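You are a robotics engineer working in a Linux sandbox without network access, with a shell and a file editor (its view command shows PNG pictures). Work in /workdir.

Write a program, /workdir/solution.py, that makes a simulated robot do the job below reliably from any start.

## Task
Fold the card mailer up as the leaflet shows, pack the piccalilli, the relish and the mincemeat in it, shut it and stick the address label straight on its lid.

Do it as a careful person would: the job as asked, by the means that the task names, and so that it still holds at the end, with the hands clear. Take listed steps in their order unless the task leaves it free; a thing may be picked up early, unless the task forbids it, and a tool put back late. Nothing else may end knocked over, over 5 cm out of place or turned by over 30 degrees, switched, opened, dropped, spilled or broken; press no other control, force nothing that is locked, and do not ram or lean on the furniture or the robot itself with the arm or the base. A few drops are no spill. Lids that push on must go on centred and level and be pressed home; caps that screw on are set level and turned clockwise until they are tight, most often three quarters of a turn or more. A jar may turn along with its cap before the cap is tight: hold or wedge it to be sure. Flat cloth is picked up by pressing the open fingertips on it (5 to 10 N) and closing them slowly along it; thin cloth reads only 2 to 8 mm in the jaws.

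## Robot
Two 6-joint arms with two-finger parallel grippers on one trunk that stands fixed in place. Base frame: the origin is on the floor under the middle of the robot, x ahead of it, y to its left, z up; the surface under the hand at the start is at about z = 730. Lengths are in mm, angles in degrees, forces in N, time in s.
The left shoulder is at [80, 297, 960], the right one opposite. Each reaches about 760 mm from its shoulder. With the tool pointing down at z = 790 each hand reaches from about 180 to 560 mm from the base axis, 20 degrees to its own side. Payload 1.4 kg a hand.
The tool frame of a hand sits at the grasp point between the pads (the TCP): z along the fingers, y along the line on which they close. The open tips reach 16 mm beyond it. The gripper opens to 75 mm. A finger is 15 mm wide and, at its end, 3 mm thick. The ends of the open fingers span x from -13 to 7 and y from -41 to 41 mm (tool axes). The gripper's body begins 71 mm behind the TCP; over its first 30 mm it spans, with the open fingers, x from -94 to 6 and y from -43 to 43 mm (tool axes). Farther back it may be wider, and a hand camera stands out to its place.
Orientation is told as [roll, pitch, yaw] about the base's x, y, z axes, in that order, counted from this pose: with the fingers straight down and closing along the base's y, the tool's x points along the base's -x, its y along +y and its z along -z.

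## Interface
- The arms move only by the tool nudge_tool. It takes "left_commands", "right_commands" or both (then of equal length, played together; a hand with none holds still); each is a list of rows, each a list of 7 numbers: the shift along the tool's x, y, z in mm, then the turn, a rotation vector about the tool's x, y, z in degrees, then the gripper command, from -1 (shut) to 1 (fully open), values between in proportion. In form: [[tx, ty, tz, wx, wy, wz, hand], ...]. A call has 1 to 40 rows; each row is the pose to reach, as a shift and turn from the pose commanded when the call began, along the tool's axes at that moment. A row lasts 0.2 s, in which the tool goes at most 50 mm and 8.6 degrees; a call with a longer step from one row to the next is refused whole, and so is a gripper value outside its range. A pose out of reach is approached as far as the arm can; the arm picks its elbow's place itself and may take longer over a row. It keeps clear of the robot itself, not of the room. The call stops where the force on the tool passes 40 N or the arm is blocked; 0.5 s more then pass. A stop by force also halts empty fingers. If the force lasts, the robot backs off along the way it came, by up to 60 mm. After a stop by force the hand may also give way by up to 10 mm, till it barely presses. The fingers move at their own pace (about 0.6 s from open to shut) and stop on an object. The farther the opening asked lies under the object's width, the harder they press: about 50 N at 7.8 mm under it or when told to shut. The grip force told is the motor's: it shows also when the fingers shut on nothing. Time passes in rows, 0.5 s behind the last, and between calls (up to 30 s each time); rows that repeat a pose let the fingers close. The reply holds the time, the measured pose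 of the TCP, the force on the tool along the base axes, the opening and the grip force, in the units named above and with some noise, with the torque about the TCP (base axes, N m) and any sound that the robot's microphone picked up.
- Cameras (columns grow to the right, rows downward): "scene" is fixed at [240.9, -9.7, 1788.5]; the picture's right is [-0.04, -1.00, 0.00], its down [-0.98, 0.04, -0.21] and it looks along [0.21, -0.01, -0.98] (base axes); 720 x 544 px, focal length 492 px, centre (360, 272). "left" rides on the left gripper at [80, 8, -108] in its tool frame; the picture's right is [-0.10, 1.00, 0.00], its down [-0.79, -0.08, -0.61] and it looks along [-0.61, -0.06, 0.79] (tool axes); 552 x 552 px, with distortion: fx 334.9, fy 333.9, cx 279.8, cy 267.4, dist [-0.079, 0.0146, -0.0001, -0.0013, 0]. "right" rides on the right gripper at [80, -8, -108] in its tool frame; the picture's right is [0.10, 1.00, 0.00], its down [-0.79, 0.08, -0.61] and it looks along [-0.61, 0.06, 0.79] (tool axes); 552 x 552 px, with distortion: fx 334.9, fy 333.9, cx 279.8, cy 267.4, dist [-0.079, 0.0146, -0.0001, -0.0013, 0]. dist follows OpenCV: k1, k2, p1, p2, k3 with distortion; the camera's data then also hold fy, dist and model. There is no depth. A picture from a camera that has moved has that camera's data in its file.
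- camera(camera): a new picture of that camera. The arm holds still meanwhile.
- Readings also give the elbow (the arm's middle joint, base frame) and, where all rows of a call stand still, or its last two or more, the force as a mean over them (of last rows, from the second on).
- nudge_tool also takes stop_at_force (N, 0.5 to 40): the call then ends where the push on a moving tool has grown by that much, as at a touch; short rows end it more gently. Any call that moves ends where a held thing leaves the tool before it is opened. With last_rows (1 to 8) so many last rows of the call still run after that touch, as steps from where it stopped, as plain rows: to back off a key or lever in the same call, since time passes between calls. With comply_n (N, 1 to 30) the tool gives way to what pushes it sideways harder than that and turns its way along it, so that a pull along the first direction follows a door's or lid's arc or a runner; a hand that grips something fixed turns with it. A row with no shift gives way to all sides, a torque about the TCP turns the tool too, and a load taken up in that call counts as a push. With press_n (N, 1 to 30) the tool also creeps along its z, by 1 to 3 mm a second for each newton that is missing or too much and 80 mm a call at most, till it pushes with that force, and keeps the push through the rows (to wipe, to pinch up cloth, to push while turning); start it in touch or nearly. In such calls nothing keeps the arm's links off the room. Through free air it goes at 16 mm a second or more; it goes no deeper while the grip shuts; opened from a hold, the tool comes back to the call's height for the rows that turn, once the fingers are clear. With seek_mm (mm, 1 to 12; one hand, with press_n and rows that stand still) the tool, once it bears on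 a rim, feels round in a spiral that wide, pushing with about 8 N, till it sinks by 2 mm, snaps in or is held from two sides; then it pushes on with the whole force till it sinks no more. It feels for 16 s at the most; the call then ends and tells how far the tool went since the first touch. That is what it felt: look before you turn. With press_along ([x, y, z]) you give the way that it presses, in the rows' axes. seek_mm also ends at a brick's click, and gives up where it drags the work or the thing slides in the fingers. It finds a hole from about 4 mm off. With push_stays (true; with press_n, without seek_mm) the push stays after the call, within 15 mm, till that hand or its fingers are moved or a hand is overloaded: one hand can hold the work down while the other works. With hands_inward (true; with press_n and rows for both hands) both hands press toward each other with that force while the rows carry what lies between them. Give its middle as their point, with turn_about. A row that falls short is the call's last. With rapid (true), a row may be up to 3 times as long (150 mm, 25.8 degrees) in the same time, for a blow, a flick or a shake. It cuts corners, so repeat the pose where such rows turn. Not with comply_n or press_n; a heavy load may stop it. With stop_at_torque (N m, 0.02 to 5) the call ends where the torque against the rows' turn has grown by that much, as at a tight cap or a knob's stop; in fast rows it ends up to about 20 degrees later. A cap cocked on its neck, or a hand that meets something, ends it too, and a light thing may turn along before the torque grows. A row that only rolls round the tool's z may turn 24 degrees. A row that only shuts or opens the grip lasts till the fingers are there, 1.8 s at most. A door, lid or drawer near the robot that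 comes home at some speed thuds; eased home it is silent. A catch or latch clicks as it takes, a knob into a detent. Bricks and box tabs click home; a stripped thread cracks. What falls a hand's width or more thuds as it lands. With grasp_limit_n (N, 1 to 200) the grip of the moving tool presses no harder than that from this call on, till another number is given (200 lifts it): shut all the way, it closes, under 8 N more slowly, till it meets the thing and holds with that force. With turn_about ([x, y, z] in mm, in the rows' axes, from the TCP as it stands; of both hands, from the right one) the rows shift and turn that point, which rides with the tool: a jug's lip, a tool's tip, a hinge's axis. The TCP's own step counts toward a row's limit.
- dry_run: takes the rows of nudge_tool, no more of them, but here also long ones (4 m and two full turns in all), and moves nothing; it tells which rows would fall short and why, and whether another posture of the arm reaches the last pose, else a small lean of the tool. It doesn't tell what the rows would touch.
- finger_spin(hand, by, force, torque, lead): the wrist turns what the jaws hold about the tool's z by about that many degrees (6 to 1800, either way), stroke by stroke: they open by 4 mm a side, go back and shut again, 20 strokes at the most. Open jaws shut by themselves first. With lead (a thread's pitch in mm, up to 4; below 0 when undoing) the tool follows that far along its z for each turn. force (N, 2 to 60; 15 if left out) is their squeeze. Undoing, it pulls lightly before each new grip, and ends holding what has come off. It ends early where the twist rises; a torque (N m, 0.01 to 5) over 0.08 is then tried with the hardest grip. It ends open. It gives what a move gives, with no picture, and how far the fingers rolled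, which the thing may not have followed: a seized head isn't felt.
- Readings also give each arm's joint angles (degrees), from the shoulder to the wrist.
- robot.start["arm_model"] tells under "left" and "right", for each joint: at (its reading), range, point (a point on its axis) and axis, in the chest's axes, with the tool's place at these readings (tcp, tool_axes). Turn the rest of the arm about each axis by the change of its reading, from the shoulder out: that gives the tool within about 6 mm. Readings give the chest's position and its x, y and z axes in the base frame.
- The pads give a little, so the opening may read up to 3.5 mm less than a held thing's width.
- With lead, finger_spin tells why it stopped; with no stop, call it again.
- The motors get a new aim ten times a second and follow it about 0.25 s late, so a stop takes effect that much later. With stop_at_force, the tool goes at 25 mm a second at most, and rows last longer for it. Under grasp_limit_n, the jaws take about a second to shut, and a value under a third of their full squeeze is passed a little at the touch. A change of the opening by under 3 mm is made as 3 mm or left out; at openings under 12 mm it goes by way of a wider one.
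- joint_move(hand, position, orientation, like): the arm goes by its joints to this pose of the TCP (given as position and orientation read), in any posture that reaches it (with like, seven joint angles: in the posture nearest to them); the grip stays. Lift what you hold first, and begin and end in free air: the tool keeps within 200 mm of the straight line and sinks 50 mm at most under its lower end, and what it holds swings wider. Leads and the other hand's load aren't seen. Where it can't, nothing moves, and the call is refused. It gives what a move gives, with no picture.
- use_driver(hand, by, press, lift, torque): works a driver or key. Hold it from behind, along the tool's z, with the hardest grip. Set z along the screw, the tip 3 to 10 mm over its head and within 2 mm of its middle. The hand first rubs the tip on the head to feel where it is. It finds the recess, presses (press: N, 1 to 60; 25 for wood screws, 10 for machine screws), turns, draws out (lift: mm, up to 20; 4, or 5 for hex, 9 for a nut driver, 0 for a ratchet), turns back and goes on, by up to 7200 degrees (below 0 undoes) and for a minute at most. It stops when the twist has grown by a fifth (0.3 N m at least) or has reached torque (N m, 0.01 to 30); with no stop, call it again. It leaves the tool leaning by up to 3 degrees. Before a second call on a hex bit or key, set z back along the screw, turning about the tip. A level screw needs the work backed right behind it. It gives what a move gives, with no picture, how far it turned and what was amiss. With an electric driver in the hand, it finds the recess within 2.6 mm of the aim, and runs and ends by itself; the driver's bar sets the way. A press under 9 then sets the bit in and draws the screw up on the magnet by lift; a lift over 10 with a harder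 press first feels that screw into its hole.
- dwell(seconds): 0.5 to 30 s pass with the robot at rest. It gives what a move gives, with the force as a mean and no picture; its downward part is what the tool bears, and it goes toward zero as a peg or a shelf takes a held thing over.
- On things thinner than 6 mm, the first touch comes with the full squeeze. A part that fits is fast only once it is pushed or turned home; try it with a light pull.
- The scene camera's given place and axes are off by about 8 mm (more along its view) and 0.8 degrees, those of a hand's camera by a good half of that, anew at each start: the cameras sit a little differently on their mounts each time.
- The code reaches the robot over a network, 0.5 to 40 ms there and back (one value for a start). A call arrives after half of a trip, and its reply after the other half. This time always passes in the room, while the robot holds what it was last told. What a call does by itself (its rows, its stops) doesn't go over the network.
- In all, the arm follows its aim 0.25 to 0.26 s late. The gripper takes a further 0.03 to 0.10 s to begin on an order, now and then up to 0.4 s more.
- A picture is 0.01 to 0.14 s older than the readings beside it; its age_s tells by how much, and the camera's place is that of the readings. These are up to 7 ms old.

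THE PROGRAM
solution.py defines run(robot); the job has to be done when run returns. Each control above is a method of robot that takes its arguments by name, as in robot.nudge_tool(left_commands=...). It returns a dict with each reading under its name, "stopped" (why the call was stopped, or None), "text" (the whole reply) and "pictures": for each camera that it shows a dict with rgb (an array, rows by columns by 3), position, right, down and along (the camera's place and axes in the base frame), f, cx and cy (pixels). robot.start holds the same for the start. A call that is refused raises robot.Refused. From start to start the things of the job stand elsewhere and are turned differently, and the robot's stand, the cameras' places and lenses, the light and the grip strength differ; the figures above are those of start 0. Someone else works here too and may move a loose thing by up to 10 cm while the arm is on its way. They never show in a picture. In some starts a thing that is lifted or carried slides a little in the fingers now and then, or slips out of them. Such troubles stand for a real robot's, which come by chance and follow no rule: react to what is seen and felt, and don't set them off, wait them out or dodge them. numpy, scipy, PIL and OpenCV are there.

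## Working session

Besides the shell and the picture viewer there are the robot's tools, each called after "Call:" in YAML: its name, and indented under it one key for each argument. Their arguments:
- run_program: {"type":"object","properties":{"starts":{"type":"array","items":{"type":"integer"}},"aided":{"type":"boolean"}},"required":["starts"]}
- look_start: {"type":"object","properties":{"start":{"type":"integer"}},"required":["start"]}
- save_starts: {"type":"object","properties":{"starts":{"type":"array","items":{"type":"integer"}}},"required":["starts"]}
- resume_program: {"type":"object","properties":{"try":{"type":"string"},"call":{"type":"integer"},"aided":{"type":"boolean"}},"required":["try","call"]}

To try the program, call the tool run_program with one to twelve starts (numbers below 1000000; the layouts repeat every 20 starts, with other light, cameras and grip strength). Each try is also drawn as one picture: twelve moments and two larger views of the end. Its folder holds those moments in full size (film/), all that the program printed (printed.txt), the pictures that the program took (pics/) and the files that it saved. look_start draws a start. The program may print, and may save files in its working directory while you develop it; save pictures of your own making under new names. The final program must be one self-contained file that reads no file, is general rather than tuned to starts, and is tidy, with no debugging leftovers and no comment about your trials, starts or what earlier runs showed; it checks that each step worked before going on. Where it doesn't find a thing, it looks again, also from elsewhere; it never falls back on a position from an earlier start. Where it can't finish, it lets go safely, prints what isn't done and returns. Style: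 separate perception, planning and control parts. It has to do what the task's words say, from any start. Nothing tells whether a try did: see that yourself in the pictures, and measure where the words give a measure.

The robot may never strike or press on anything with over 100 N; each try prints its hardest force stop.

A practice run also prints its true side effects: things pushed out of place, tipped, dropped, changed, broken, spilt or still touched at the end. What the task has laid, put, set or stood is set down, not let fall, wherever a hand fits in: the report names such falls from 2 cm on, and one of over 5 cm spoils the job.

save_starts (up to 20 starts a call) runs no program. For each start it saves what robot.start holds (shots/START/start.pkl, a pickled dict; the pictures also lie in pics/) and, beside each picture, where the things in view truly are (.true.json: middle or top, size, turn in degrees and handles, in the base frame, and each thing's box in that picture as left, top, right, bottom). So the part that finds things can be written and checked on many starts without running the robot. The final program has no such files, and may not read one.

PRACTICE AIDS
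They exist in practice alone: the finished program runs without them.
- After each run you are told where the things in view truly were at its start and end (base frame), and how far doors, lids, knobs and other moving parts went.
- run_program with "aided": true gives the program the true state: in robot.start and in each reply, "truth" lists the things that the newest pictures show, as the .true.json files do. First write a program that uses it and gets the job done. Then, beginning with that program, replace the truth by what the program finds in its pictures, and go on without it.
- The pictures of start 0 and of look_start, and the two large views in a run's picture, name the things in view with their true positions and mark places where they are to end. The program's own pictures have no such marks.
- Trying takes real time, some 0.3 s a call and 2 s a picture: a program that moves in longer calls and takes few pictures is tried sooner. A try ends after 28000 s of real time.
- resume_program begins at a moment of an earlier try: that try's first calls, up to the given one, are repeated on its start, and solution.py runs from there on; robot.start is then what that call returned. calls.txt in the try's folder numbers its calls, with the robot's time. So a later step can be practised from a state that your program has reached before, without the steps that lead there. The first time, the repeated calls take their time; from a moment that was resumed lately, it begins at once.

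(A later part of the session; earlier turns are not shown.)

```bash
cd /workdir && sed -n 420,750p src/d_plan.py; cat solution.py
```

```text
        chosen.append(int(np.linalg.norm(angles[:, None] - angles[chosen], axis=2).min(1).argmax()))
    order = [chosen.pop(0)]
    while chosen:
        order.append(chosen.pop(int(np.linalg.norm(angles[chosen] - angles[order[-1]], axis=1).argmin())))
    return [poses[i] for i in order]


ANY_WAY = postures(range(-180, 180, 20), (0, 12, 22, 32, 45, 58), range(0, 360, 20))
HOLDING = postures(range(-180, 180, 30), (0, 10, 20, 30, 40), range(0, 360, 30))


CREASE_MOMENT = {"front wall": 260.0, "back wall": 260.0, "lid": 230.0, "tuck flap": 210.0, "ear": 25.0, "wing": 125.0,
                 "outer wall": 150.0, "wall top": 140.0}


def face_touch(mailer, name, flat, force=0.0, gap=0.0, **finger):
    """A touch on a panel's outer face, or so far short of it."""
    point, into = mailer.on_face(name, *flat)
    return Touch(point - gap * into, into, mailer, force * into, **finger)


def gripping(normal, along, leans, tilts=(0,)):
    """Ways of holding the hand that close along a face's normal: leant within the face, and tilted out of it."""
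    return np.array([turn(np.cross(normal, along), tilt) @ np.c_[np.cross(y, z), y, z]
                     for z in (turn(normal, lean) @ along for lean in leans) for y in (normal, -normal) for tilt in tilts])


def pad_toward(finger, direction, within):
    """A liking for postures in which this finger's pad faces a direction."""
    def cost(turns):
        off = np.degrees(np.arccos(np.clip(-finger * turns[:, :, 1] @ direction, -1, 1)))
        return np.where(off <= within, 0.002 * off ** 2, np.inf)
    return cost


def edge_pinch(arm, place, y, roll, x, z):
    """The pose in which the hand spans the flat front wall, with its far fingertip at this point of the floor."""
    axes = turn(Y, roll) @ tool_axes(-90 * arm.side)
    return place @ pose(axes, vec(x, y, z) - axes @ arm.tip)


def edge_pinches(arms, place, force):
    """The hands and the places along the front wall for pinching it; first those that leave room to press."""
    def cost(way):
        arm, y = way
        arm.tip = fingertip(65, arm.side)
        flat, lifted = (arm.kin.solve(edge_pinch(arm, place, y, roll, -37, 0)) for roll in (-4, 26))
        gap, slack = platform_gap(arm.aim(flat, -force * Z)), arm.cal.slack(lifted)
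        return 4 * max(15 - gap, 0) + 0.1 * max(20 - slack, 0) ** 2 + 0.2 * abs(y)
    return sorted(((arm, y) for arm in arms for y in (-65, -35, 35, 65)), key=cost)


def front_wall_stroke(mailer, y, finger, top):
    """An open finger's pad takes the raised edge of the front wall and carries it over."""
    rest, ahead = mailer.angles["front wall"], mailer.direction("base", X)
    hand = dict(width=70.0, finger=finger, liking=pad_toward(finger, ahead, 30))
    touches = []
    for angle in [rest, rest, *np.linspace(rest, 75, 6)[1:], *np.linspace(75, top, 6)[1:]]:
        bent = mailer.bent({"front wall": angle})
        moment = CREASE_MOMENT["front wall"] * min((angle - rest) / 18, 1)
        if angle > 85:
            touches.append(face_touch(bent, "front wall", (-88, y), moment / 52.5, **hand))
            continue
        edge, normal = bent.on_face("front wall", -104, y)
        push = normal * moment / 52.5
        lacking = max(np.interp(angle, (rest, 30, 60), (3.5, 8, 3)) - push @ ahead, 0)
        push = push + bent.direction("front wall", X) * lacking / np.cos(np.radians(angle))
        depth = min(edge[2] - BOARD_Z - 1.5, np.interp(angle, (40, 75), (9, 15)))
        touches.append(Touch(edge, ahead, bent, push, depth=depth, **hand))
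    return [touches[0]._replace(point=touches[0].point - 13 * ahead, push=-2.5 * Z)] + touches[1:]


def tipped(mailer, angle):
    """The mailer tipped up about the foot of its front wall."""
    return mailer.moved(mailer.place @ about(vec(-51.5, 0, -THICK), -Y, angle))


def edge_touch(mailer, point, normal, finger, depth, force):
    """A touch with an open finger's pad, which reaches in from the right."""
    facing, across = pad_toward(finger, normal, 50), mailer.direction("base", Y)
    return Touch(point, normal, mailer, force * normal, 60.0, finger, depth,
                 lambda turns: np.where(turns[:, :, 2] @ across > 0.58, facing(turns), np.inf))


def lid_touch(mailer, finger, depth, force=2.0, short=(0, 0)):
    """A touch under the right edge of the lid, where the tuck flap begins."""
    point, normal = mailer.on_face("tuck flap", 214, -74.7 - short[0])
    return edge_touch(mailer, point - short[1] * normal, normal, finger, depth, force)


def opening_stroke(mailer, finger):
    """A finger goes under the tuck flap of the half-shut lid and swings it back."""
    shapes = [mailer.bent({"lid": angle}) for angle in np.linspace(mailer.angles["lid"] + 6, -65, 8)]
    return [edge_touch(shape, shape.point("tuck flap", 228, -74.7, 0), shape.direction("tuck flap", -Z), finger, 20, min(i, 2))
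            for i, shape in enumerate(shapes)]


def is_tucked(mailer):
    """Whether the tuck flap's edge is inside the tray."""
    x, _, z = apply(inverse(mailer.place), mailer.point("tuck flap", 249, 0, 0))
    return -54 < x < 0 and z < 53


def back_wall_stroke(mailer, finger, angles):
    return [lid_touch(mailer.bent({"back wall": angle, "lid": min(angle / 2.5, 9)}), finger, min(10 + angle / 3, 28))
            for angle in angles]


def lid_push(mailer, spot, top):
    """The shut fingers push the raised lid from behind, near its crease, and so fold the back wall."""
    rest, touches = mailer.angles["back wall"], []
    for angle in [rest, *np.linspace(rest, top, int((top - rest) / 14) + 2)[1:]]:
        bent = mailer.bent({"back wall": angle})
        liking = tip_first(0, bent.direction("lid", Z), most=0.3)
        force = 3 * (angle - rest) / (spot[0] - 51.5)
        touches.append(face_touch(bent, "lid", spot, force, 0 if touches else 12, liking=liking))
    return touches


def lid_back(mailer, angle):
    """The shut fingers lean the upright lid back, out of the hands' way."""
    rest, touches = mailer.angles["lid"], []
    for now in np.linspace(rest + 8, angle, 6):
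        bent = mailer.bent({"lid": now})
        into = bent.direction("lid", -Z)
        touches.append(Touch(bent.point("lid", 182, -45, 0), into, mailer.bent({"lid": min(now, rest)}),
                             (now < rest) * 1.8 * into, liking=tip_first(0, into)))
    return touches


def bearing_low(touch, name, foot, most):
    """The touch with a liking for postures that bear far from the panel's crease and near the crease at its parent's
    foot, so that the parent does not give way instead."""
    panel, depths = PANELS[name], np.arange(16, -36, -3)
    _, low_x, _, thick = (np.interp(-depths, -FINGER_SECTIONS[:, 0], column) for column in FINGER_SECTIONS.T)
    edges = np.vstack([np.c_[x + 0 * depths, touch.finger * (touch.width / 2 + y * thick), depths]
                       for x in (low_x, 7) for y in (0, 1)])

    def cost(turns):
        tools = inverse(touch.mailer.frames[name]) @ touching(turns, touch)
        points = edges @ tools[:, :3, :3].transpose(0, 2, 1) + tools[:, None, :3, 3]
        depth = np.where(panel.covers(points.reshape(-1, 3)).reshape(len(turns), -1), points[..., 2] + THICK, -99)
        levers = (np.abs(points[..., 0]) - foot) / np.maximum((points - panel.hinge) @ panel.outward - 4, 1)
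        ratio = np.average(levers, 1, np.exp(depth - depth.max(1, keepdims=True)))
        return np.where((ratio < most) & (depth.max(1) < 9), 12 * (ratio / most) ** 4 + 0.1 * depth.max(1) ** 2, np.inf)
    return touch._replace(liking=cost)


def ear_stroke(mailer, side, end, top):
    """An open finger goes behind an ear and swings it in."""
    name, s, e = f"{side} {end} ear", SIDES[side], 1 if end == "back" else -1
    rest, touches = mailer.angles[name], []
    for angle in np.linspace(rest, top, int((top - rest) / 26) + 2):
        bent = mailer.bent({name: angle, end + " wall": np.interp(angle, (50, 150), (78, 62))})
        spot = (e * np.interp(angle, (0, 90), (69, 66)), s * 117)
        touch = face_touch(bent, name, spot, CREASE_MOMENT["ear"] / 30 * (angle - rest) / 110, width=44.0, finger=-s * e)
        touches.append(bearing_low(touch, name, 51.5, 1.15))
    first = touches[0]
    overhang = (first.mailer.point(name, e * 98, s * 112, 0) - mailer.point(name, e * 98, s * 112, 0)) @ first.into
    back = unit(first.into * (1, 1, 0)) * (9 + max(overhang, 0))
    return [first._replace(point=first.point - back, mailer=mailer)] + touches


def rolled(mailer, side, outer, roll):
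    return mailer.bent(side_angles(side, outer, roll))


def roll_of(mailer, side):
    return mailer.angles[side + " wall top"] + mailer.angles[side + " inner wall"]


def heeled(mailer, side, angle):
    """The mailer with one side raised, resting on the end of the other side's flap or on that side's wall."""
    s = SIDES[side]
    far = 92 if mailer.angles[other_side(side) + " outer wall"] > 45 else 202
    return mailer.moved(mailer.place @ about(vec(0, -s * far, -THICK), s * X, angle))


def side_touches(mailer, side, x, steps):
    """Touches of the outer finger at a side flap. A step gives the fingertip's place (out, up), the hand's lean and
    opening, its force (inward, downward), and the angles that the flap then has."""
    s = SIDES[side]
    inward = mailer.direction("base", -s * Y)

    def leaning(angle):
        def cost(turns):
            off = np.degrees(np.arcsin(-s * turns[:, 2, 1])) - angle
            return np.where((s * turns[:, :, 1] @ inward < 0) & (np.abs(off) < 3), 0.1 * off ** 2, np.inf)
        return cost

    return [Touch(mailer.point("base", x, s * out, up), 0 * Z, rolled(mailer, side, outer, roll), push * inward - press * Z, width,
                  s, 0.0, leaning(lean)) for out, up, lean, width, push, press, outer, roll in steps]


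ROLL_FLAT_SIDE = ((184, 6, 52, 0, 0, 0, 30, 0), (128, 10, 52, 0, 0, 0, 40, 30), (136, 17, 52, 28, 0, 0, 60, 30),
                  (142, 30, 52, 54, 0, 0, 78, 20), (138, 38, 52, 72, 0, 0, 88, 20), (118, 33, 52, 72, 1.2, 0.9, 90, 40),
                  (103, 23, 52, 71, 1.1, 1.6, 90, 62), (97, 14, 40, 62, 0, 2, 90, 92), (96, 10, 27, 53, 0, 2.5, 90, 116))
ROLL_BENT_SIDE = ((146, 34, 52, 75, 0, 0, 52, 107), (128, 36, 52, 75, 0, 0, 52, 107), (110, 35, 52, 75, 2, 0, 70, 107),
                  (95, 34, 48, 75, 4, 0, 90, 107), (95, 32, 34, 60, 4, 0, 90, 107), (95, 28, 24, 46, 3, 1, 90, 110),
                  (95, 17, 20, 44, 1, 2, 90, 122))
ASTRIDE_SIDE = ((101, 30, 0, 28, 0, 0, 90, 180), (101, 8, 0, 28, 0, 0, 90, 180))
CLOSE_SIDE = ((95, 7, 15, 40, 0, 3, 90, 140), (95, 5, 3, 26, 0, 3, 90, 160), (94, 6, 0, 10.2, 0, 3, 90, 180))


def roll_steps(mailer, side):
    if is_locked(mailer, side):
        return ASTRIDE_SIDE + CLOSE_SIDE[-1:]
    return (ROLL_BENT_SIDE if roll_of(mailer, side) > 50 else ROLL_FLAT_SIDE) + CLOSE_SIDE


def wall_top_touch(mailer, side):
    """The fingertips, a little apart, press the rolled wall down so that its tab clicks into the floor."""
    across = mailer.direction("base", Y)
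    return Touch(mailer.point("base", -14, SIDES[side] * 85.5, 55), -Z, rolled(mailer, side, 90, 180), -12 * Z, 5.0,
                 liking=lambda turns: np.where(np.abs(turns[:, :, 2] @ across) < 0.1, 0.0, np.inf))


JAR_SLOTS = dict(zip(JARS, ((17, 0), (-3, -46), (-3, 46))))
OVER_WALL = 90 * Z


def jar_slot(name, contents):
    """Where a jar is to stand in the tray; an outer one gives way a little to the one in the middle."""
    x, y = JAR_SLOTS[name]
    out, (u, v) = np.sign(y), contents.get(JARS[0], JAR_SLOTS[JARS[0]])
    return vec(x, out * np.clip(out * v + math.sqrt(max(49 ** 2 - (x - u) ** 2, 0)), abs(y), 50), 0)


def jar_grasps(arm, jar, leans, width, room, above):
    """For each lean of the hand against the jar, the best grasp of a jar with this pose, and its cost."""
    tools = np.array([drawn_back(jar @ pose(turn(Z, h) @ tool_axes(0, lean), JAR_GRIP), 6 * (max(leans) > 50))
                      for lean in leans for h in range(0, 360, 10)])
    cost = strain(arm, tools, width, room, care=6) + 0.3 * strain(arm, shifted(tools, above), width, room)
    cost = (cost + 0.002 * lean_of(tools[:, :3, :3]) ** 2).reshape(len(leans), -1)
    return tools.reshape(*cost.shape, 4, 4)[range(len(cost)), cost.argmin(1)], cost.min(1)


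def jar_transfer(arm, jar, goal, room):
    """The poses in which to take a jar and to set it down at a goal, and their cost. A fallen jar is set down on the
    rim of its foot, so far toward upright that it comes to stand."""
    fallen = jar[2, 2] < 0.7
    leans = np.arange(-90, 91, 5) if fallen else np.arange(-30, 51, 5)
    picks, first = jar_grasps(arm, jar, leans, 64, room, 35 * Z)
    places, second = jar_grasps(arm, goal, leans, 56, room, OVER_WALL)
    askew = np.abs(leans[:, None] - leans)
    cost = first[:, None] + second + np.where(askew <= 50 * fallen, 0.05 * askew ** 2, np.inf)
    i, j = np.unravel_index(cost.argmin(), cost.shape)
    higher = heading(askew[i, j]) @ (JAR_GRIP[2], JAR_RADIUS, 0) - JAR_GRIP[2]
    return picks[i], shifted(places[j], higher * Z), cost[i, j]


def well_packed(name, jar):
    """Whether a jar with this pose in the mailer stands near its slot, and leaves room for the wings and the tuck flap."""
    x, y, z = jar[:3, 3]
    return jar[2, 2] > 0.9 and z < 12 and -12 < x < 35 and abs(y) < 56 and abs(y - JAR_SLOTS[name][1]) < 12


TWIST_SPOTS = {"left lid wing": [((166, 106), range(-165, -104, 10))], "right lid wing": [((166, -106), range(105, 166, 10))],
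               "tuck flap": [((229, y), range(120, 241, 10)) for y in (-35, 0, 35)]}


class Twist:
    """The ways in which a hand can grip a flap and turn it through these shapes of the mailer."""

    def __init__(self, arm, name, mailer, shapes, things):
        self.arm, self.touches = arm, [Touch(None, None, shape, width=3.0) for shape in shapes]
        grasps = np.array([pose(np.c_[np.cross(up, heading(way)), up, heading(way)], vec(*spot, -THICK / 2) - 16 * heading(way))
                           for spot, ways in TWIST_SPOTS[name] for way in ways for up in (Z, -Z)])
        self.paths = np.array([shape.frames[name] @ grasps for shape in shapes])
        self.cost = strain(arm, drawn_back(self.paths[0], 45), 48.0, Room([mailer], things))
        for shape, tools in zip(shapes, self.paths):
            self.cost += strain(arm, tools, 3.0, Room([shape], things, (name,)))

    def best(self, other):
        cost = self.cost + sum(nearness(arms_margin(self.arm, tools, 12.0, other)) for tools in self.paths)
        return list(self.paths[:, cost.argmin()]), cost.min()


def wing_plough(mailer, side):
    """With one finger behind the lid, the other pushes the half-raised wing in until it lies between them."""
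    s, normal = SIDES[side], mailer.direction("lid", Z)
    inward = mailer.direction("lid", -s * Y)
    steps = ((118, 0, 58), (92, 2, 66), (76, 3, 102), (58, 2, 136), (40, 1, 148))
    touches = [Touch(mailer.point("lid", 162, s * y, 7), 0 * Z, mailer.bent({side + " lid wing": angle}), force * inward, 36.0)
               for y, force, angle in steps]
    return touches, gripping(normal, inward, -s * np.arange(0, 51, 5))


def by_rim(mailer, side, force):
    """Ways of pressing on the outer edge of a side wall's top, clear of the lid."""
    turns = gripping(mailer.direction("base", X), -Z, range(-20, 21, 10), range(-40, 41, 10))
    tools = np.concatenate([touching(turns, Touch(mailer.point("base", x, SIDES[side] * 91.5, 53), 0 * Z, None))
                            for x in (-25, 0, 20)])
    return Holds(tools, 0.004 * lean_of(tools[:, :3, :3]) ** 2 + 100 * tools[:, 2, 0] ** 2, force, 0.0)


CURLING = ((-8, 53, 5, 233), (5, 61, 12, 234), (16, 75, 20, 235), (23, 88, 24, 237), (28, 99, 28, 239), (33, 107, 32, 240),
           (39, 111, 36, 240), (45, 113, 36, 240), (51, 114, 36, 240), (58, 113, 36, 239), (65, 111, 36, 237))
SHUTTING = ((72, 103, 28, 170), (78, 99, 17, 170), (84, 95, 4, 170), (90, 90, -14, 176))


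def shutting_stroke(mailer, y, finger):
    """With the tuck flap's crease between the fingers, one finger brings the lid over and curls the flap in behind the
    front wall; then the hand rolls, and the other finger pushes the lid down. A step gives the angles of the lid and
    the flap, the hand's lean, and where the finger bears."""
    def step(name, finger, lid, tuck, lean, x):
        liking = pad_toward(finger * (-1 if name == "lid" else 1), mailer.direction("base", turn(-Y, lean) @ X), 5)
        return face_touch(mailer.bent({"lid": lid, "tuck flap": tuck}), name, (x, y), 6, width=36.0, finger=finger, liking=liking)

    def bending(touch):
        bent, creases = touch.mailer, ("lid", "tuck flap")
        levers = [np.cross(bent.direction(name, PANELS[name].axis), touch.point - bent.point(name, *PANELS[name].hinge))
                  for name in creases]
        moments = np.minimum(vec(1.8, 2.6) * [bent.angles[name] - mailer.angles[name] for name in creases], (180, 140))
        return touch._replace(push=np.linalg.pinv(levers) @ moments)

    start = mailer.angles["lid"], mailer.angles["tuck flap"], 0, 231
    touches = [bending(step("tuck flap", finger, *values)) for values in (start, *CURLING) if not is_tucked(mailer)]
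    touches += [step("lid", -finger, *values) for values in SHUTTING]
    touches.insert(0, touches[0]._replace(point=touches[0].point - 12 * touches[0].into))
    return touches, gripping(mailer.direction("base", X), -Z, range(-40, 41, 10), range(-40, 41, 4))


LABEL_HEADING = 45
LABEL_GRASP = pose(tool_axes(LABEL_HEADING - 90, 64, LABEL_HEADING), (-19, 0, 0)) @ pose(None, -fingertip(0, 0))
LABEL_IN_HAND = inverse(LABEL_GRASP) @ about(vec(-19, 0, 0), heading(LABEL_HEADING + 90), 27)
LABEL_SPOT = vec(0, -20, 53)
LABEL_SLIDE = flat_pose(4, 3, 1.8, 0)
import sys; sys.path.insert(0,'/workdir')
from x import *
def run(robot):
    self=job=restore(robot,109,217,336); rig=job.rig
    BODY[2]=[(64,-22,-126),(94,22,-96)]; BODY[3]=[(0,-9,-122),(70,9,-108)]
    lib.BODY_POINTS = np.vstack([block.edges(24) for block in hand_blocks(np.eye(4), 0)[:4]]); hand_points.cache_clear()
    old=open('/workdir/src_109/d_plan.py').read(); exec(old[old.index('def plan_route'):old.index('def bearing(')],lib.__dict__)
    side='right'; arm=job.right; holder=job.left; mailer=job.mailer
    ends = self.open_ears(side)
    strokes = [ear_stroke(mailer, side, end, 155 if end == "back" else 150) for end in ends]
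    holds = pressing(mailer, "base", (-20, 0, 20), holder.side * vec(0, 25, 50), 16)
    hold, paths = self.plan_hold([self.stroke(arm, touches) for touches in strokes], holds)
    self.hold(holder, hold, 16)
    for end, touches, tools in zip(ends, strokes, paths):
        self.go(arm, drawn_back(tools[0], 50), 44); trace(self,arm,'gone')
        self.reach(arm, touches[:1], tools[:1]); trace(self,arm,'first'); rig.look(holder)
        if end=='front': self.reach(arm, touches[1:-2], tools[1:-2], 9)
        else:
            for t,T in zip(touches[1:-2], tools[1:-2]):
                self.reach(arm,[t],[T],9); rig.look(arm); trace(self,arm,describe(T)+' cam '+I(apply(inverse(mailer.place)@arm.pose,vec(87,-8,-118))))
        self.sweep(arm, touches[-2:], tools[-2:])
        self.set_crease(arm, 3)
        self.back_off(arm, tools[-2:-4:-1] + [drawn_back(tools[-3], 50)])
        trace(self, arm, "off")
        self.mailer = self.mailer.bent({f"{side} {end} ear": 88})
```

```bash
cd /workdir && cat src/c_ctl.py
```

```text
# ======================================================================
# Control
# ======================================================================

class Trouble(Exception):
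    """A step that could not be done."""


class Arm:
    """One arm: turns wanted true poses into commands that allow for its errors and its joints' friction."""

    FRICTION = vec(0.38, 0.87, 0.9, 0.76, 0.7, 0.55)
    STIFFNESS = np.radians([80, 80, 80, 10, 10, 10])

    def __init__(self, hand, start):
        self.hand = hand
        self.side = 1 if hand == "left" else -1
        chest = pose(np.array(start["chest axes"]).T, start["chest position"])
        self.kin = Kinematics(start["arm_model"][hand], chest)
        self.note(start)
        self.cal = Calibration(self.kin, inverse(self.read) @ View(start["pictures"][hand]).given)
        self.casts = [colour_cast(start["pictures"][hand]["rgb"])]
        self.opening = 75.0
        self.tip = vec(0, 0, 16)
        self.bias = vec(0, -0.05, -0.22, -0.05, 0, 0)
        self.unsure = False
        self.restart()

    def note(self, reply):
        h = self.hand
        axes = Rotation.from_euler("xyz", reply[h + "_orientation"], degrees=True).as_matrix() @ TOOL_DOWN
        self.read = pose(axes, reply[h + "_position"])
        self.q = self.kin.solve(self.read)
        self.width = reply[h + "_width"]
        self.force = np.array(reply[h + "_ft_force"])

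    def restart(self):
        """Goes on from where the arm stands."""
        self.told, self.way, self.trim = self.read, np.zeros(6), np.zeros(6)
        self.wanted, self.push = self.pose, np.zeros(3)

    @property
    def lag(self):
        return self.kin.solve(self.told) - self.q - self.bias

    @property
    def lead(self):
        return np.tanh(self.lag / 0.3)

    @property
    def links(self):
        effort = self.STIFFNESS * (self.lag - np.clip(self.lag, -self.FRICTION, self.FRICTION))
        return self.cal.link_angles(self.q, self.lead) - self.cal.GIVE * effort

    @property
    def pose(self):
        return self.kin.forward(self.links)

    @property
    def at(self):
        return apply(self.pose, self.tip)

    def effort(self, links, push):
        """The joints' torques with which the fingertip exerts this force."""
        tool, points, axes = self.kin.chain(links)
        tip = tool[..., :3, :3] @ self.tip + tool[..., :3, 3]
        return np.sum(axes * np.cross(tip[..., None, :] - points, push), -1) / 1000

    def straining(self, tools, push):
        """These poses, and those toward which the arm strains while it exerts a force there."""
        links = self.kin.solve(tools)
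        return np.array([tools, self.kin.forward(links + self.effort(links, push) / self.STIFFNESS)])

    def within_reach(self, tool):
        """The links' angles for a pose, tilted a little about the fingertip where the wrist cannot bend so far."""
        links = self.kin.solve(tool)
        axis, tip = self.kin.chain(links)[2][3] * np.sign(links[3]), pose(None, apply(tool, self.tip))
        best, most = None, -8
        for tilt in range(11):
            links = self.kin.solve(tip @ pose(turn(axis, -tilt), 0 * Z) @ inverse(tip) @ tool)
            slack = self.kin.slack(self.cal.motor_angles(links, 0))
            if slack > 1:
                return links
            if slack > most:
                best, most = links, slack
        if best is None:
            raise Trouble(f"the {self.hand} hand cannot reach {np.round(tool[:3, 3])}")
        return best

    def aim(self, links, push):
        """The pose to command so that the links come to these angles and the fingertip exerts this force."""
        effort = self.effort(links, push)
        lag = self.FRICTION * self.way + effort / self.STIFFNESS
        motors = self.cal.motor_angles(links, np.tanh(lag / 0.3)) + self.cal.GIVE * effort
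        return self.kin.forward(motors + lag + self.bias + self.trim)

    def command(self, tool, push):
        links = self.within_reach(tool)
        self.way = np.clip(self.way + (links - self.kin.solve(self.wanted)) / 0.1, -1, 1)
        self.wanted, self.push = tool, push
        told = self.aim(links, push)
        leeway = max(np.linalg.norm(push) - 6, 0) / 2
        return shifted(told, np.clip(15 - platform_gap(told, self.opening), 0, leeway) * X)

    def insist(self):
        """Adds to the coming commands what the joints lack under a load."""
        limit = vec(3, 3, 3, 10, 10, 5)
        self.trim = np.clip(self.trim + self.kin.solve(self.wanted) - self.links, -limit, limit)

    @property
    def miss(self):
        """How far the fingertip is from where it should be."""
        return self.at - apply(self.wanted, self.tip)

    def correct(self):
        """Alters the next command so that each joint makes up what it lacks."""
        lack = self.kin.solve(self.wanted) - self.links
        along = (lack * self.way > 0) & (np.abs(self.way) > 0.9)
        fix = np.abs(lack) > vec(0.06, 0.06, 0.08, 0.12, 0.15, 0.3)
        self.trim = np.clip(np.where(fix, np.where(along, self.trim + lack, 0), self.trim), -0.8, 0.8)
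        self.way = np.where(fix, np.sign(lack), self.way)


def straight(start, poses, step=30.0, swing=6.0):
    out = []
    for goal in poses:
        gap = untwist(inverse(start) @ goal)
        count = int(max(np.linalg.norm(gap[:3]) / step, np.linalg.norm(gap[3:]) / swing)) + 1
        out += [blend(start, goal, (i + 1) / count) for i in range(count)]
        start = goal
    return out


def by_joints(arm, start, goal):
    a, b = arm.kin.solve(start), arm.kin.solve(goal)
    count = int(np.abs(b - a).max() / 4) + 1
    return straight(start, [arm.kin.forward(a + (b - a) * (i + 1) / count) for i in range(count)], 35.0, 7.0)


class Rig:
    """Both arms and the cameras."""

    def __init__(self, robot):
        self.robot = robot
        self.arms = {hand: Arm(hand, robot.start) for hand in HANDS}
        self.left, self.right = self.arms["left"], self.arms["right"]
        self.reply, self.clicks, self.stops = robot.start, 0, {}

    def other(self, arm):
        return self.right if arm is self.left else self.left

    def note(self, reply):
        self.reply = reply
        self.clicks += "click" in reply["text"]
        for arm in self.arms.values():
            arm.note(reply)
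        return reply

    def look(self, arm):
        picture = self.robot.camera(camera=arm.hand)["pictures"][arm.hand]
        arm.casts.append(colour_cast(picture["rgb"]))
        view = View(picture, np.mean(arm.casts[:30], 0))
        view.pose = arm.pose @ arm.cal.mount
        return view

    def look_at_scene(self):
        return View(self.robot.camera(camera="scene")["pictures"]["scene"])

    def last_stop(self, arm):
        """Where the hand was when a call last ended early since it gripped, else where it is."""
        return self.stops.get(arm, arm.pose)[:3, 3]

    def send(self, commands, **options):
        """Runs lists of commanded poses, one for each arm, row by row together; tells the row that failed, if any."""
        count = max(len(c) for c in commands.values())
        for first in range(0, count, 40):
            rows = {}
            for arm, poses in commands.items():
                part = [poses[min(i, len(poses) - 1)] for i in range(first, min(first + 40, count))]
                rows[arm.hand + "_commands"] = [[*map(float, untwist(inverse(arm.told) @ t)), float(arm.opening / 37.5 - 1)]
                                                for t in part]
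                arm.told = part[-1]
            reply = self.note(self.robot.nudge_tool(**rows, **options))
            if reply["stopped"] or "out of reach" in reply["text"]:
                for arm in self.arms.values() if reply["stopped"] else commands:
                    arm.restart()
                    arm.unsure, self.stops[arm] = True, arm.pose
                row = re.search(r"row (\d+)", reply["text"])
                return first + (int(row[1]) - 1 if row else 0)
        return None

    def anchor(self, arm):
        """After a call that ended early, gives the arm a command that is known again."""
        here = arm.read
        angles = Rotation.from_matrix(here[:3, :3] @ TOOL_DOWN).as_euler("xyz", degrees=True)
        try:
            self.note(self.robot.joint_move(hand=arm.hand, position=here[:3, 3].tolist(), orientation=angles.tolist(),
                                            like=[float(q) for q in self.reply[arm.hand + "_joint angles"]]))
        except self.robot.Refused:
            return
        arm.told, arm.unsure = here, False

    def play(self, paths, pushes=None, rest=2, tries=3, **options):
        """Moves arms along lists of true poses, together; pushes lists the force to exert at each. After a stop the
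        rest of the way is tried again, unless the hand has met something hard."""
        for arm in paths:
            if arm.unsure:
                self.anchor(arm)
        before = {arm: (arm.wanted, arm.way, arm.push) for arm in self.arms.values()}
        pushes = {**{arm: np.zeros((len(path), 3)) for arm, path in paths.items()}, **(pushes or {})}
        try:
            commands = {arm: [arm.command(*aim) for aim in zip(path, pushes[arm])] for arm, path in paths.items()}
        except Trouble:
            for arm, state in before.items():
                arm.wanted, arm.way, arm.push = state
            raise
        count = max(len(c) for c in commands.values())
        even, sources = {arm: [] for arm in commands}, []
        last = {arm: arm.told for arm in commands}
        for i in range(count + rest):
            goals = {arm: c[min(i, len(c) - 1)] for arm, c in commands.items()}
            split = max(len(straight(last[arm], [goals[arm]], 48.0, 8.4)) for arm in goals)
            for arm in goals:
                even[arm] += [blend(last[arm], goals[arm], (k + 1) / split) for k in range(split)]
            sources += [i] * split
            last = goals
        failed = self.send(even, **options)
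        if failed is None or not self.reply["stopped"]:
            return failed is None
        stop = self.reply["text"]
        for arm in set(before) - set(paths) if tries > 1 else ():
            self.play({arm: [before[arm][0]]}, {arm: [before[arm][2]]}, tries=1)
        force = re.search(r"limit at (\d+) N", stop)
        if force:
            tries = 1 if int(force[1]) > 44 else min(tries, 2)
        left = [{arm: rows[min(sources[failed], len(rows) - 1):] for arm, rows in d.items()} for d in (paths, pushes)]
        return tries > 1 and self.play(*left, rest, tries - 1, **options)

    def move(self, arm, *poses, step=25.0, swing=6.0, width=None, push=(0, 0, 0), **options):
        arm.opening = arm.opening if width is None else width
        path = straight(arm.wanted, poses, step, swing)
        path += path[-1:] * (int(np.linalg.norm(arm.push - push) / 3) + 1 - len(path))
        return self.play({arm: path}, {arm: np.linspace(arm.push, push, len(path) + 1)[1:]}, **options)

    def drive(self, arm, tools, pushes, step=12.0, swing=6.0, **options):
        """Moves the fingertip through poses, exerting a force at each."""
        path, forces = [], []
        for before, tool, old, push in zip([arm.wanted] + list(tools), tools, [arm.push] + list(pushes), pushes):
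            gap = untwist(inverse(before) @ tool)
            far = np.linalg.norm(apply(tool, arm.tip) - apply(before, arm.tip))
            count = int(max(far / step, np.linalg.norm(gap[3:]) / swing, np.linalg.norm(push - old) / 3)) + 1
            ends = [t @ pose(None, arm.tip) for t in (before, tool)]
            path += [blend(*ends, (i + 1) / count) @ pose(None, -arm.tip) for i in range(count)]
            forces += list(np.linspace(old, push, count + 1)[1:])
        return self.play({arm: path}, {arm: forces}, **{"rest": 1, **options})

    def travel(self, arm, goal):
        return self.play({arm: by_joints(arm, arm.wanted, goal)})

    def settle(self, arm, within=0.8):
        """Brings a free hand closer to the pose wanted."""
        for _ in range(3):
            if np.linalg.norm(arm.pose[:3, 3] - arm.wanted[:3, 3]) < within:
                break
            arm.correct()
            self.play({arm: [arm.wanted]})
        arm.trim = arm.trim * 0.5

    def creep(self, arm, tools):
        """Goes through poses that lie in a line, making up at each what the hand lacked at the one before."""
        for tool in tools:
            self.move(arm, tool, step=10, rest=1)
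            if abs(arm.miss[2]) > 9:
                return False
            arm.insist()
        return True

    def grip(self, arm, width, rows=3, **options):
        arm.opening = width
        self.stops.pop(arm, None)
        self.send({arm: [arm.told] * rows}, **options)
```

```bash
cd /workdir && cat runs/110_*start336/log.txt | cut -c1-260; cat lg.sh st.sh all.sh; grep -n "PANELS\b" src/a_geom.py | head; sed -n '/^def blank_panels/,/^class Mailer/p' src/a_geom.py | head -60
```

```text
   plan l 40 |60/20/-60 |-60/12/20 -20/12/60 |-100/45/120 -60/22/60
  hold t=516 l -23,55,4 m -3,5,1 F 0,-2,-18 w0 M355,-1,740 y-91 t0 bw=69 fw=76 lbe=-15
  gone t=520 r -65,-110,68 m -1,-2,1 F 0,1,-2 w44 
  first t=522 r -75,-117,14 m -1,0,-1 F 0,0,1 w44 
   s t=528 r -31,-81,20 m 1,-5,-3 F -1,2,0 w44 M355,-2,740 fw=72 rfe=110
   s t=529 r -41,-63,23 m -2,3,1 F -1,1,0 w44 fw=66 rfe=153
  set t=534 r -40,-65,22 m -1,1,1 F -1,0,0 w44 rfe=149
  off t=537 r -21,-94,68 m 6,3,-3 F 0,0,2 w44 rfe=86
  gone t=543 r 61,-142,73 m 1,-1,3 F 0,1,0 w44 rbe=-15
  first t=545 r 84,-111,16 m 1,0,3 F 0,0,0 w44 
  -100/45/120 cam 111,-128,164 t=546 r 65,-115,9 m -3,-1,-4 F 0,0,0 w44 rbe=-9
  -100/45/120 cam 97,-129,168 t=547 r 53,-117,12 m -1,0,-4 F 0,-1,1 w44 bw=74 rbe=8
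  -80/32/100 cam 17,-120,174 t=549 r 48,-118,14 m 3,-1,-3 F -1,0,0 w44 bw=85 rbe=17
  -60/22/100 cam -20,-106,167 t=551 r 42,-113,16 m 7,-2,-2 F -1,1,0 w44 rbe=35
  -60/12/80 cam -39,-79,154 t=552 r 35,-119,14 m 6,-19,-6 F -1,6,-4 w44 M355,-2,741 bw=95 rbe=34 rlw=2
  -60/12/60 cam -46,-67,142 t=553 r 35,-122,11 m 6,-35,-12 F 0,8,-4 w44 y-90 rbe=33 rlw=14
   call 244 nudge_tool the left forearm leant on something, up to 6 N
   s t=554 r 40,-117,9 m 6,-46,-13 F 1,10,-6 w45 M358,0,740 y-89 bw=94 rbe=36 rlw=22
   call 245 nudge_tool the left forearm leant on something, up to 8 N
   s t=555 r 35,-77,13 m -10,-14,-6 F 3,14,-7 w44 M359,0,740 y-88 bw=93 lid=2 rbe=124 rlw=91
   call 246 nudge_tool the left forearm leant on something, up to 4 N
  set t=560 r 40,-31,34 m -4,31,15 F 2,6,-4 w44 bw=68 fw=65 rbe=152 rfe=106 rlw=102
  off t=562 r 29,-88,75 m 6,7,3 F 0,-1,-1 w44 bw=67 lbe=-14 rbe=86 rfe=68 rlw=70
# usage: lg.sh run start [from-pattern] [to-pattern]
f=/workdir/runs/$(printf %03d $1)_start$2/log.txt
if [ -z "$3" ]; then grep -E "^STEP|^ SEE|PRINT|CRASH|HALT|^END|^ JAR|^ LABEL|NOTE|call " $f | sed -E 's/ real=.*//; s/^ SEE (#[0-9]+) .*\| err/ \1 e/; s/STEP //; s/ the / /g; s/nudge_tool //; s/; commanded pose.*//' | awk '/^ #/{printf "%s",$0;next}{printf "\n%s",$0}END{print ""}' | cut -c1-150
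else sed -n "/$3/,/${4:-^END}/p" $f | grep -v "^   s " | cut -c1-140; fi
# usage: st.sh run start from [to]
sh /workdir/lg.sh $1 $2 "$3" "$4" | sed -E 's/ real=.*//; s/; the commanded.*//; s/nudge_tool//; s/ t=[0-9]+//; s/ M[-0-9,]+//' | cut -c1-110
export OMP_NUM_THREADS=1 OPENBLAS_NUM_THREADS=1; cd /workdir
echo ${@:-0 1 2 3 4 5 6 7 8 9 10 11 12 13 14 15 16 17 18 19} | xargs -n 1 -P 2 python lay.py 2>&1 | sed 's/\[PLATFORM gap right 2\] //g' | cut -c1-420
282:PANELS = cut_panels()
295:        self.angles = {**dict.fromkeys(PANELS, 0.0), **(angles or {})}
297:        for name, panel in list(PANELS.items())[1:]:
316:        return np.vstack([apply(self.frames[name], panel.cloud) for name, panel in PANELS.items() if name not in without]
```

```bash
cd /workdir && sed -n 215,321p src/a_geom.py; ls runs/110_*start336/pics | tail -20; cat mont.py
```

```text
def mirrored(half):
    half = np.array(half, float)
    return np.vstack([half, half[::-1] * (1, -1)])


def lift(points, z=0.0):
    return np.c_[points, np.full(len(points), z)]


def along_outline(outline, spacing, shortest=0.0):
    """Points along a closed outline, and its direction at each."""
    points, tangents = [], []
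    for a, b in zip(outline, np.roll(outline, -1, 0)):
        length = np.linalg.norm(b - a)
        if length > max(shortest, 1e-6):
            count = max(1, int(length / spacing))
            share = (np.arange(count) + 0.5) / count
            points.append(a + share[:, None] * (b - a))
            tangents.append(np.tile((b - a) / length, (count, 1)))
    return np.vstack(points), np.vstack(tangents)


class Panel:
    """A piece of the blank, as it lies flat, and the crease by which it hangs on its parent."""

    def __init__(self, parent, crease, outward, outline):
        self.parent, self.outward = parent, np.asarray(outward, float)
        self.hinge = self.outward * crease - Z * THICK / 2
        self.axis = np.cross(self.outward, Z)
        self.outline = np.array(outline, float)
        low, high = self.outline.min(0), self.outline.max(0)
        grid = np.mgrid[low[0] + 6:high[0]:13, low[1] + 6:high[1]:13].reshape(2, -1).T
        self.cloud = lift(np.vstack([along_outline(self.outline, 7.0)[0], grid[self.covers(grid)]]), -THICK / 2)

    def covers(self, points):
        a, b = self.outline, np.roll(self.outline, -1, 0)
        x, y = points[:, :1], points[:, 1:2]
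        beside = (a[:, 1] > y) != (b[:, 1] > y)
        cut = a[:, 0] + (y - a[:, 1]) * (b[:, 0] - a[:, 0]) / np.where(a[:, 1] == b[:, 1], 1, b[:, 1] - a[:, 1])
        return np.sum(beside & (x < cut), 1) % 2 == 1


def cut_panels():
    ear = np.array([(52.9, 87.4), (52.9, 130), (58.3, 134.3), (86.1, 134.3), (100.5, 109.3), (102, 87.4)])
    wing = np.array([(106, 79), (108.1, 86.9), (111.4, 93.8), (117.3, 101.2), (126.4, 109.3), (137.3, 116.6),
                     (148.5, 122.9), (181.4, 122.9), (196.9, 79)])
    outer = mirrored([(90.7, 52.7), (143.8, 52.7)])[:, ::-1]
    top = mirrored([(143.8, 48.9), (150.6, 48.5)])[:, ::-1]
    inner = mirrored([(150.6, 48.5), (200.7, 45.7), (200.7, 9.5), (203.6, 9)])[:, ::-1]
    panels = {
        "base": Panel(None, 0, X, mirrored([(-51.5, 90.7), (51.5, 90.7)])),
        "front wall": Panel("base", 51.5, -X, mirrored([(-93.7, 0.1), (-95, 5), (-98.8, 8.9), (-104, 10.3),
                                                        (-104, 87.7), (-51.5, 87.7)])),
        "back wall": Panel("base", 51.5, X, mirrored([(51.5, 87.7), (104, 87.7)])),
        "lid": Panel("back wall", 104, X, mirrored([(104, 79.5), (202, 79.5)])),
        "tuck flap": Panel("lid", 202, X, mirrored([(202, 74.7), (227.9, 74.7), (235.8, 73.2), (243.1, 68.4),
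                                                    (248.1, 61.2), (249.7, 52.4)]))}
    for side, s in SIDES.items():
        panels[side + " front ear"] = Panel("front wall", 87.4, s * Y, ear * (-1, s))
        panels[side + " back ear"] = Panel("back wall", 87.4, s * Y, ear * (1, s))
        panels[side + " lid wing"] = Panel("lid", 79, s * Y, wing * (1, s))
        panels[side + " outer wall"] = Panel("base", 90.7, s * Y, outer * (1, s))
        panels[side + " wall top"] = Panel(side + " outer wall", 143.8, s * Y, top * (1, s))
        panels[side + " inner wall"] = Panel(side + " wall top", 150.6, s * Y, inner * (1, s))
    return panels


PANELS = cut_panels()

JARS = ("piccalilli", "relish", "mincemeat")
JAR_RADIUS, JAR_HEIGHT, JAR_GRIP = 21.0, 38.0, vec(0, 0, 27)
JAR_POINTS = np.array([radius * heading(h) + z * Z for h in range(0, 360, 24)
                       for radius, z in ((JAR_RADIUS, 20), (JAR_RADIUS, JAR_HEIGHT), (13, JAR_HEIGHT))])


class Mailer:
    """The mailer's place, the angles of its creases, and the spots of its floor on which jars stand."""

    def __init__(self, place, angles=None, contents=None):
        self.place, self.contents = place, contents or {}
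        self.angles = {**dict.fromkeys(PANELS, 0.0), **(angles or {})}
        self.frames = {"base": place}
        for name, panel in list(PANELS.items())[1:]:
            self.frames[name] = self.frames[panel.parent] @ about(panel.hinge, panel.axis, self.angles[name])

    def bent(self, angles):
        return Mailer(self.place, {**self.angles, **angles}, self.contents)

    def moved(self, place):
        return Mailer(place, self.angles, self.contents)

    def filled(self, contents):
        return Mailer(self.place, self.angles, contents)

    def point(self, name, *flat):
        return apply(self.frames[name], flat)

    def direction(self, name, flat):
        return self.frames[name][:3, :3] @ flat

    def cloud(self, without=()):
        return np.vstack([apply(self.frames[name], panel.cloud) for name, panel in PANELS.items() if name not in without]
                         + [apply(self.place, JAR_POINTS + (*spot, 0)) for spot in self.contents.values()])

    def on_face(self, name, *flat):
        """A point of a panel's outer face, and the direction in which a push there folds the panel."""
        return self.point(name, *flat, -THICK), self.direction(name, Z)
255_right.json
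255_right.png
261_left.json
261_left.png
271_left.json
271_left.png
273_right.json
273_right.png
275_right.json
275_right.png
277_right.json
277_right.png
279_right.json
279_right.png
281_right.json
281_right.png
283_right.json
283_right.png
import sys,cv2,numpy as np,glob
d=glob.glob('/workdir/runs/'+sys.argv[1]+'*')[0]
ims=[]
for n in sys.argv[2:]:
    f=(glob.glob(f'{d}/pics/{n}*.png')+glob.glob(f'{d}/film/{n}*.png'))[0]
    im=cv2.imread(f); im=cv2.resize(im,(int(im.shape[1]*400/im.shape[0]),400))[:,:400]; cv2.putText(im,n,(5,20),0,.7,(0,255,255),2); ims.append(im)
while len(ims)%3: ims.append(np.zeros_like(ims[0]))
cv2.imwrite('/workdir/v/m.png',np.vstack([np.hstack(ims[i:i+3]) for i in range(0,len(ims),3)]))
```

```bash
cd /workdir && python mont.py 110_start336 271 273 275 277 279 281
```

```text
(no output)
```

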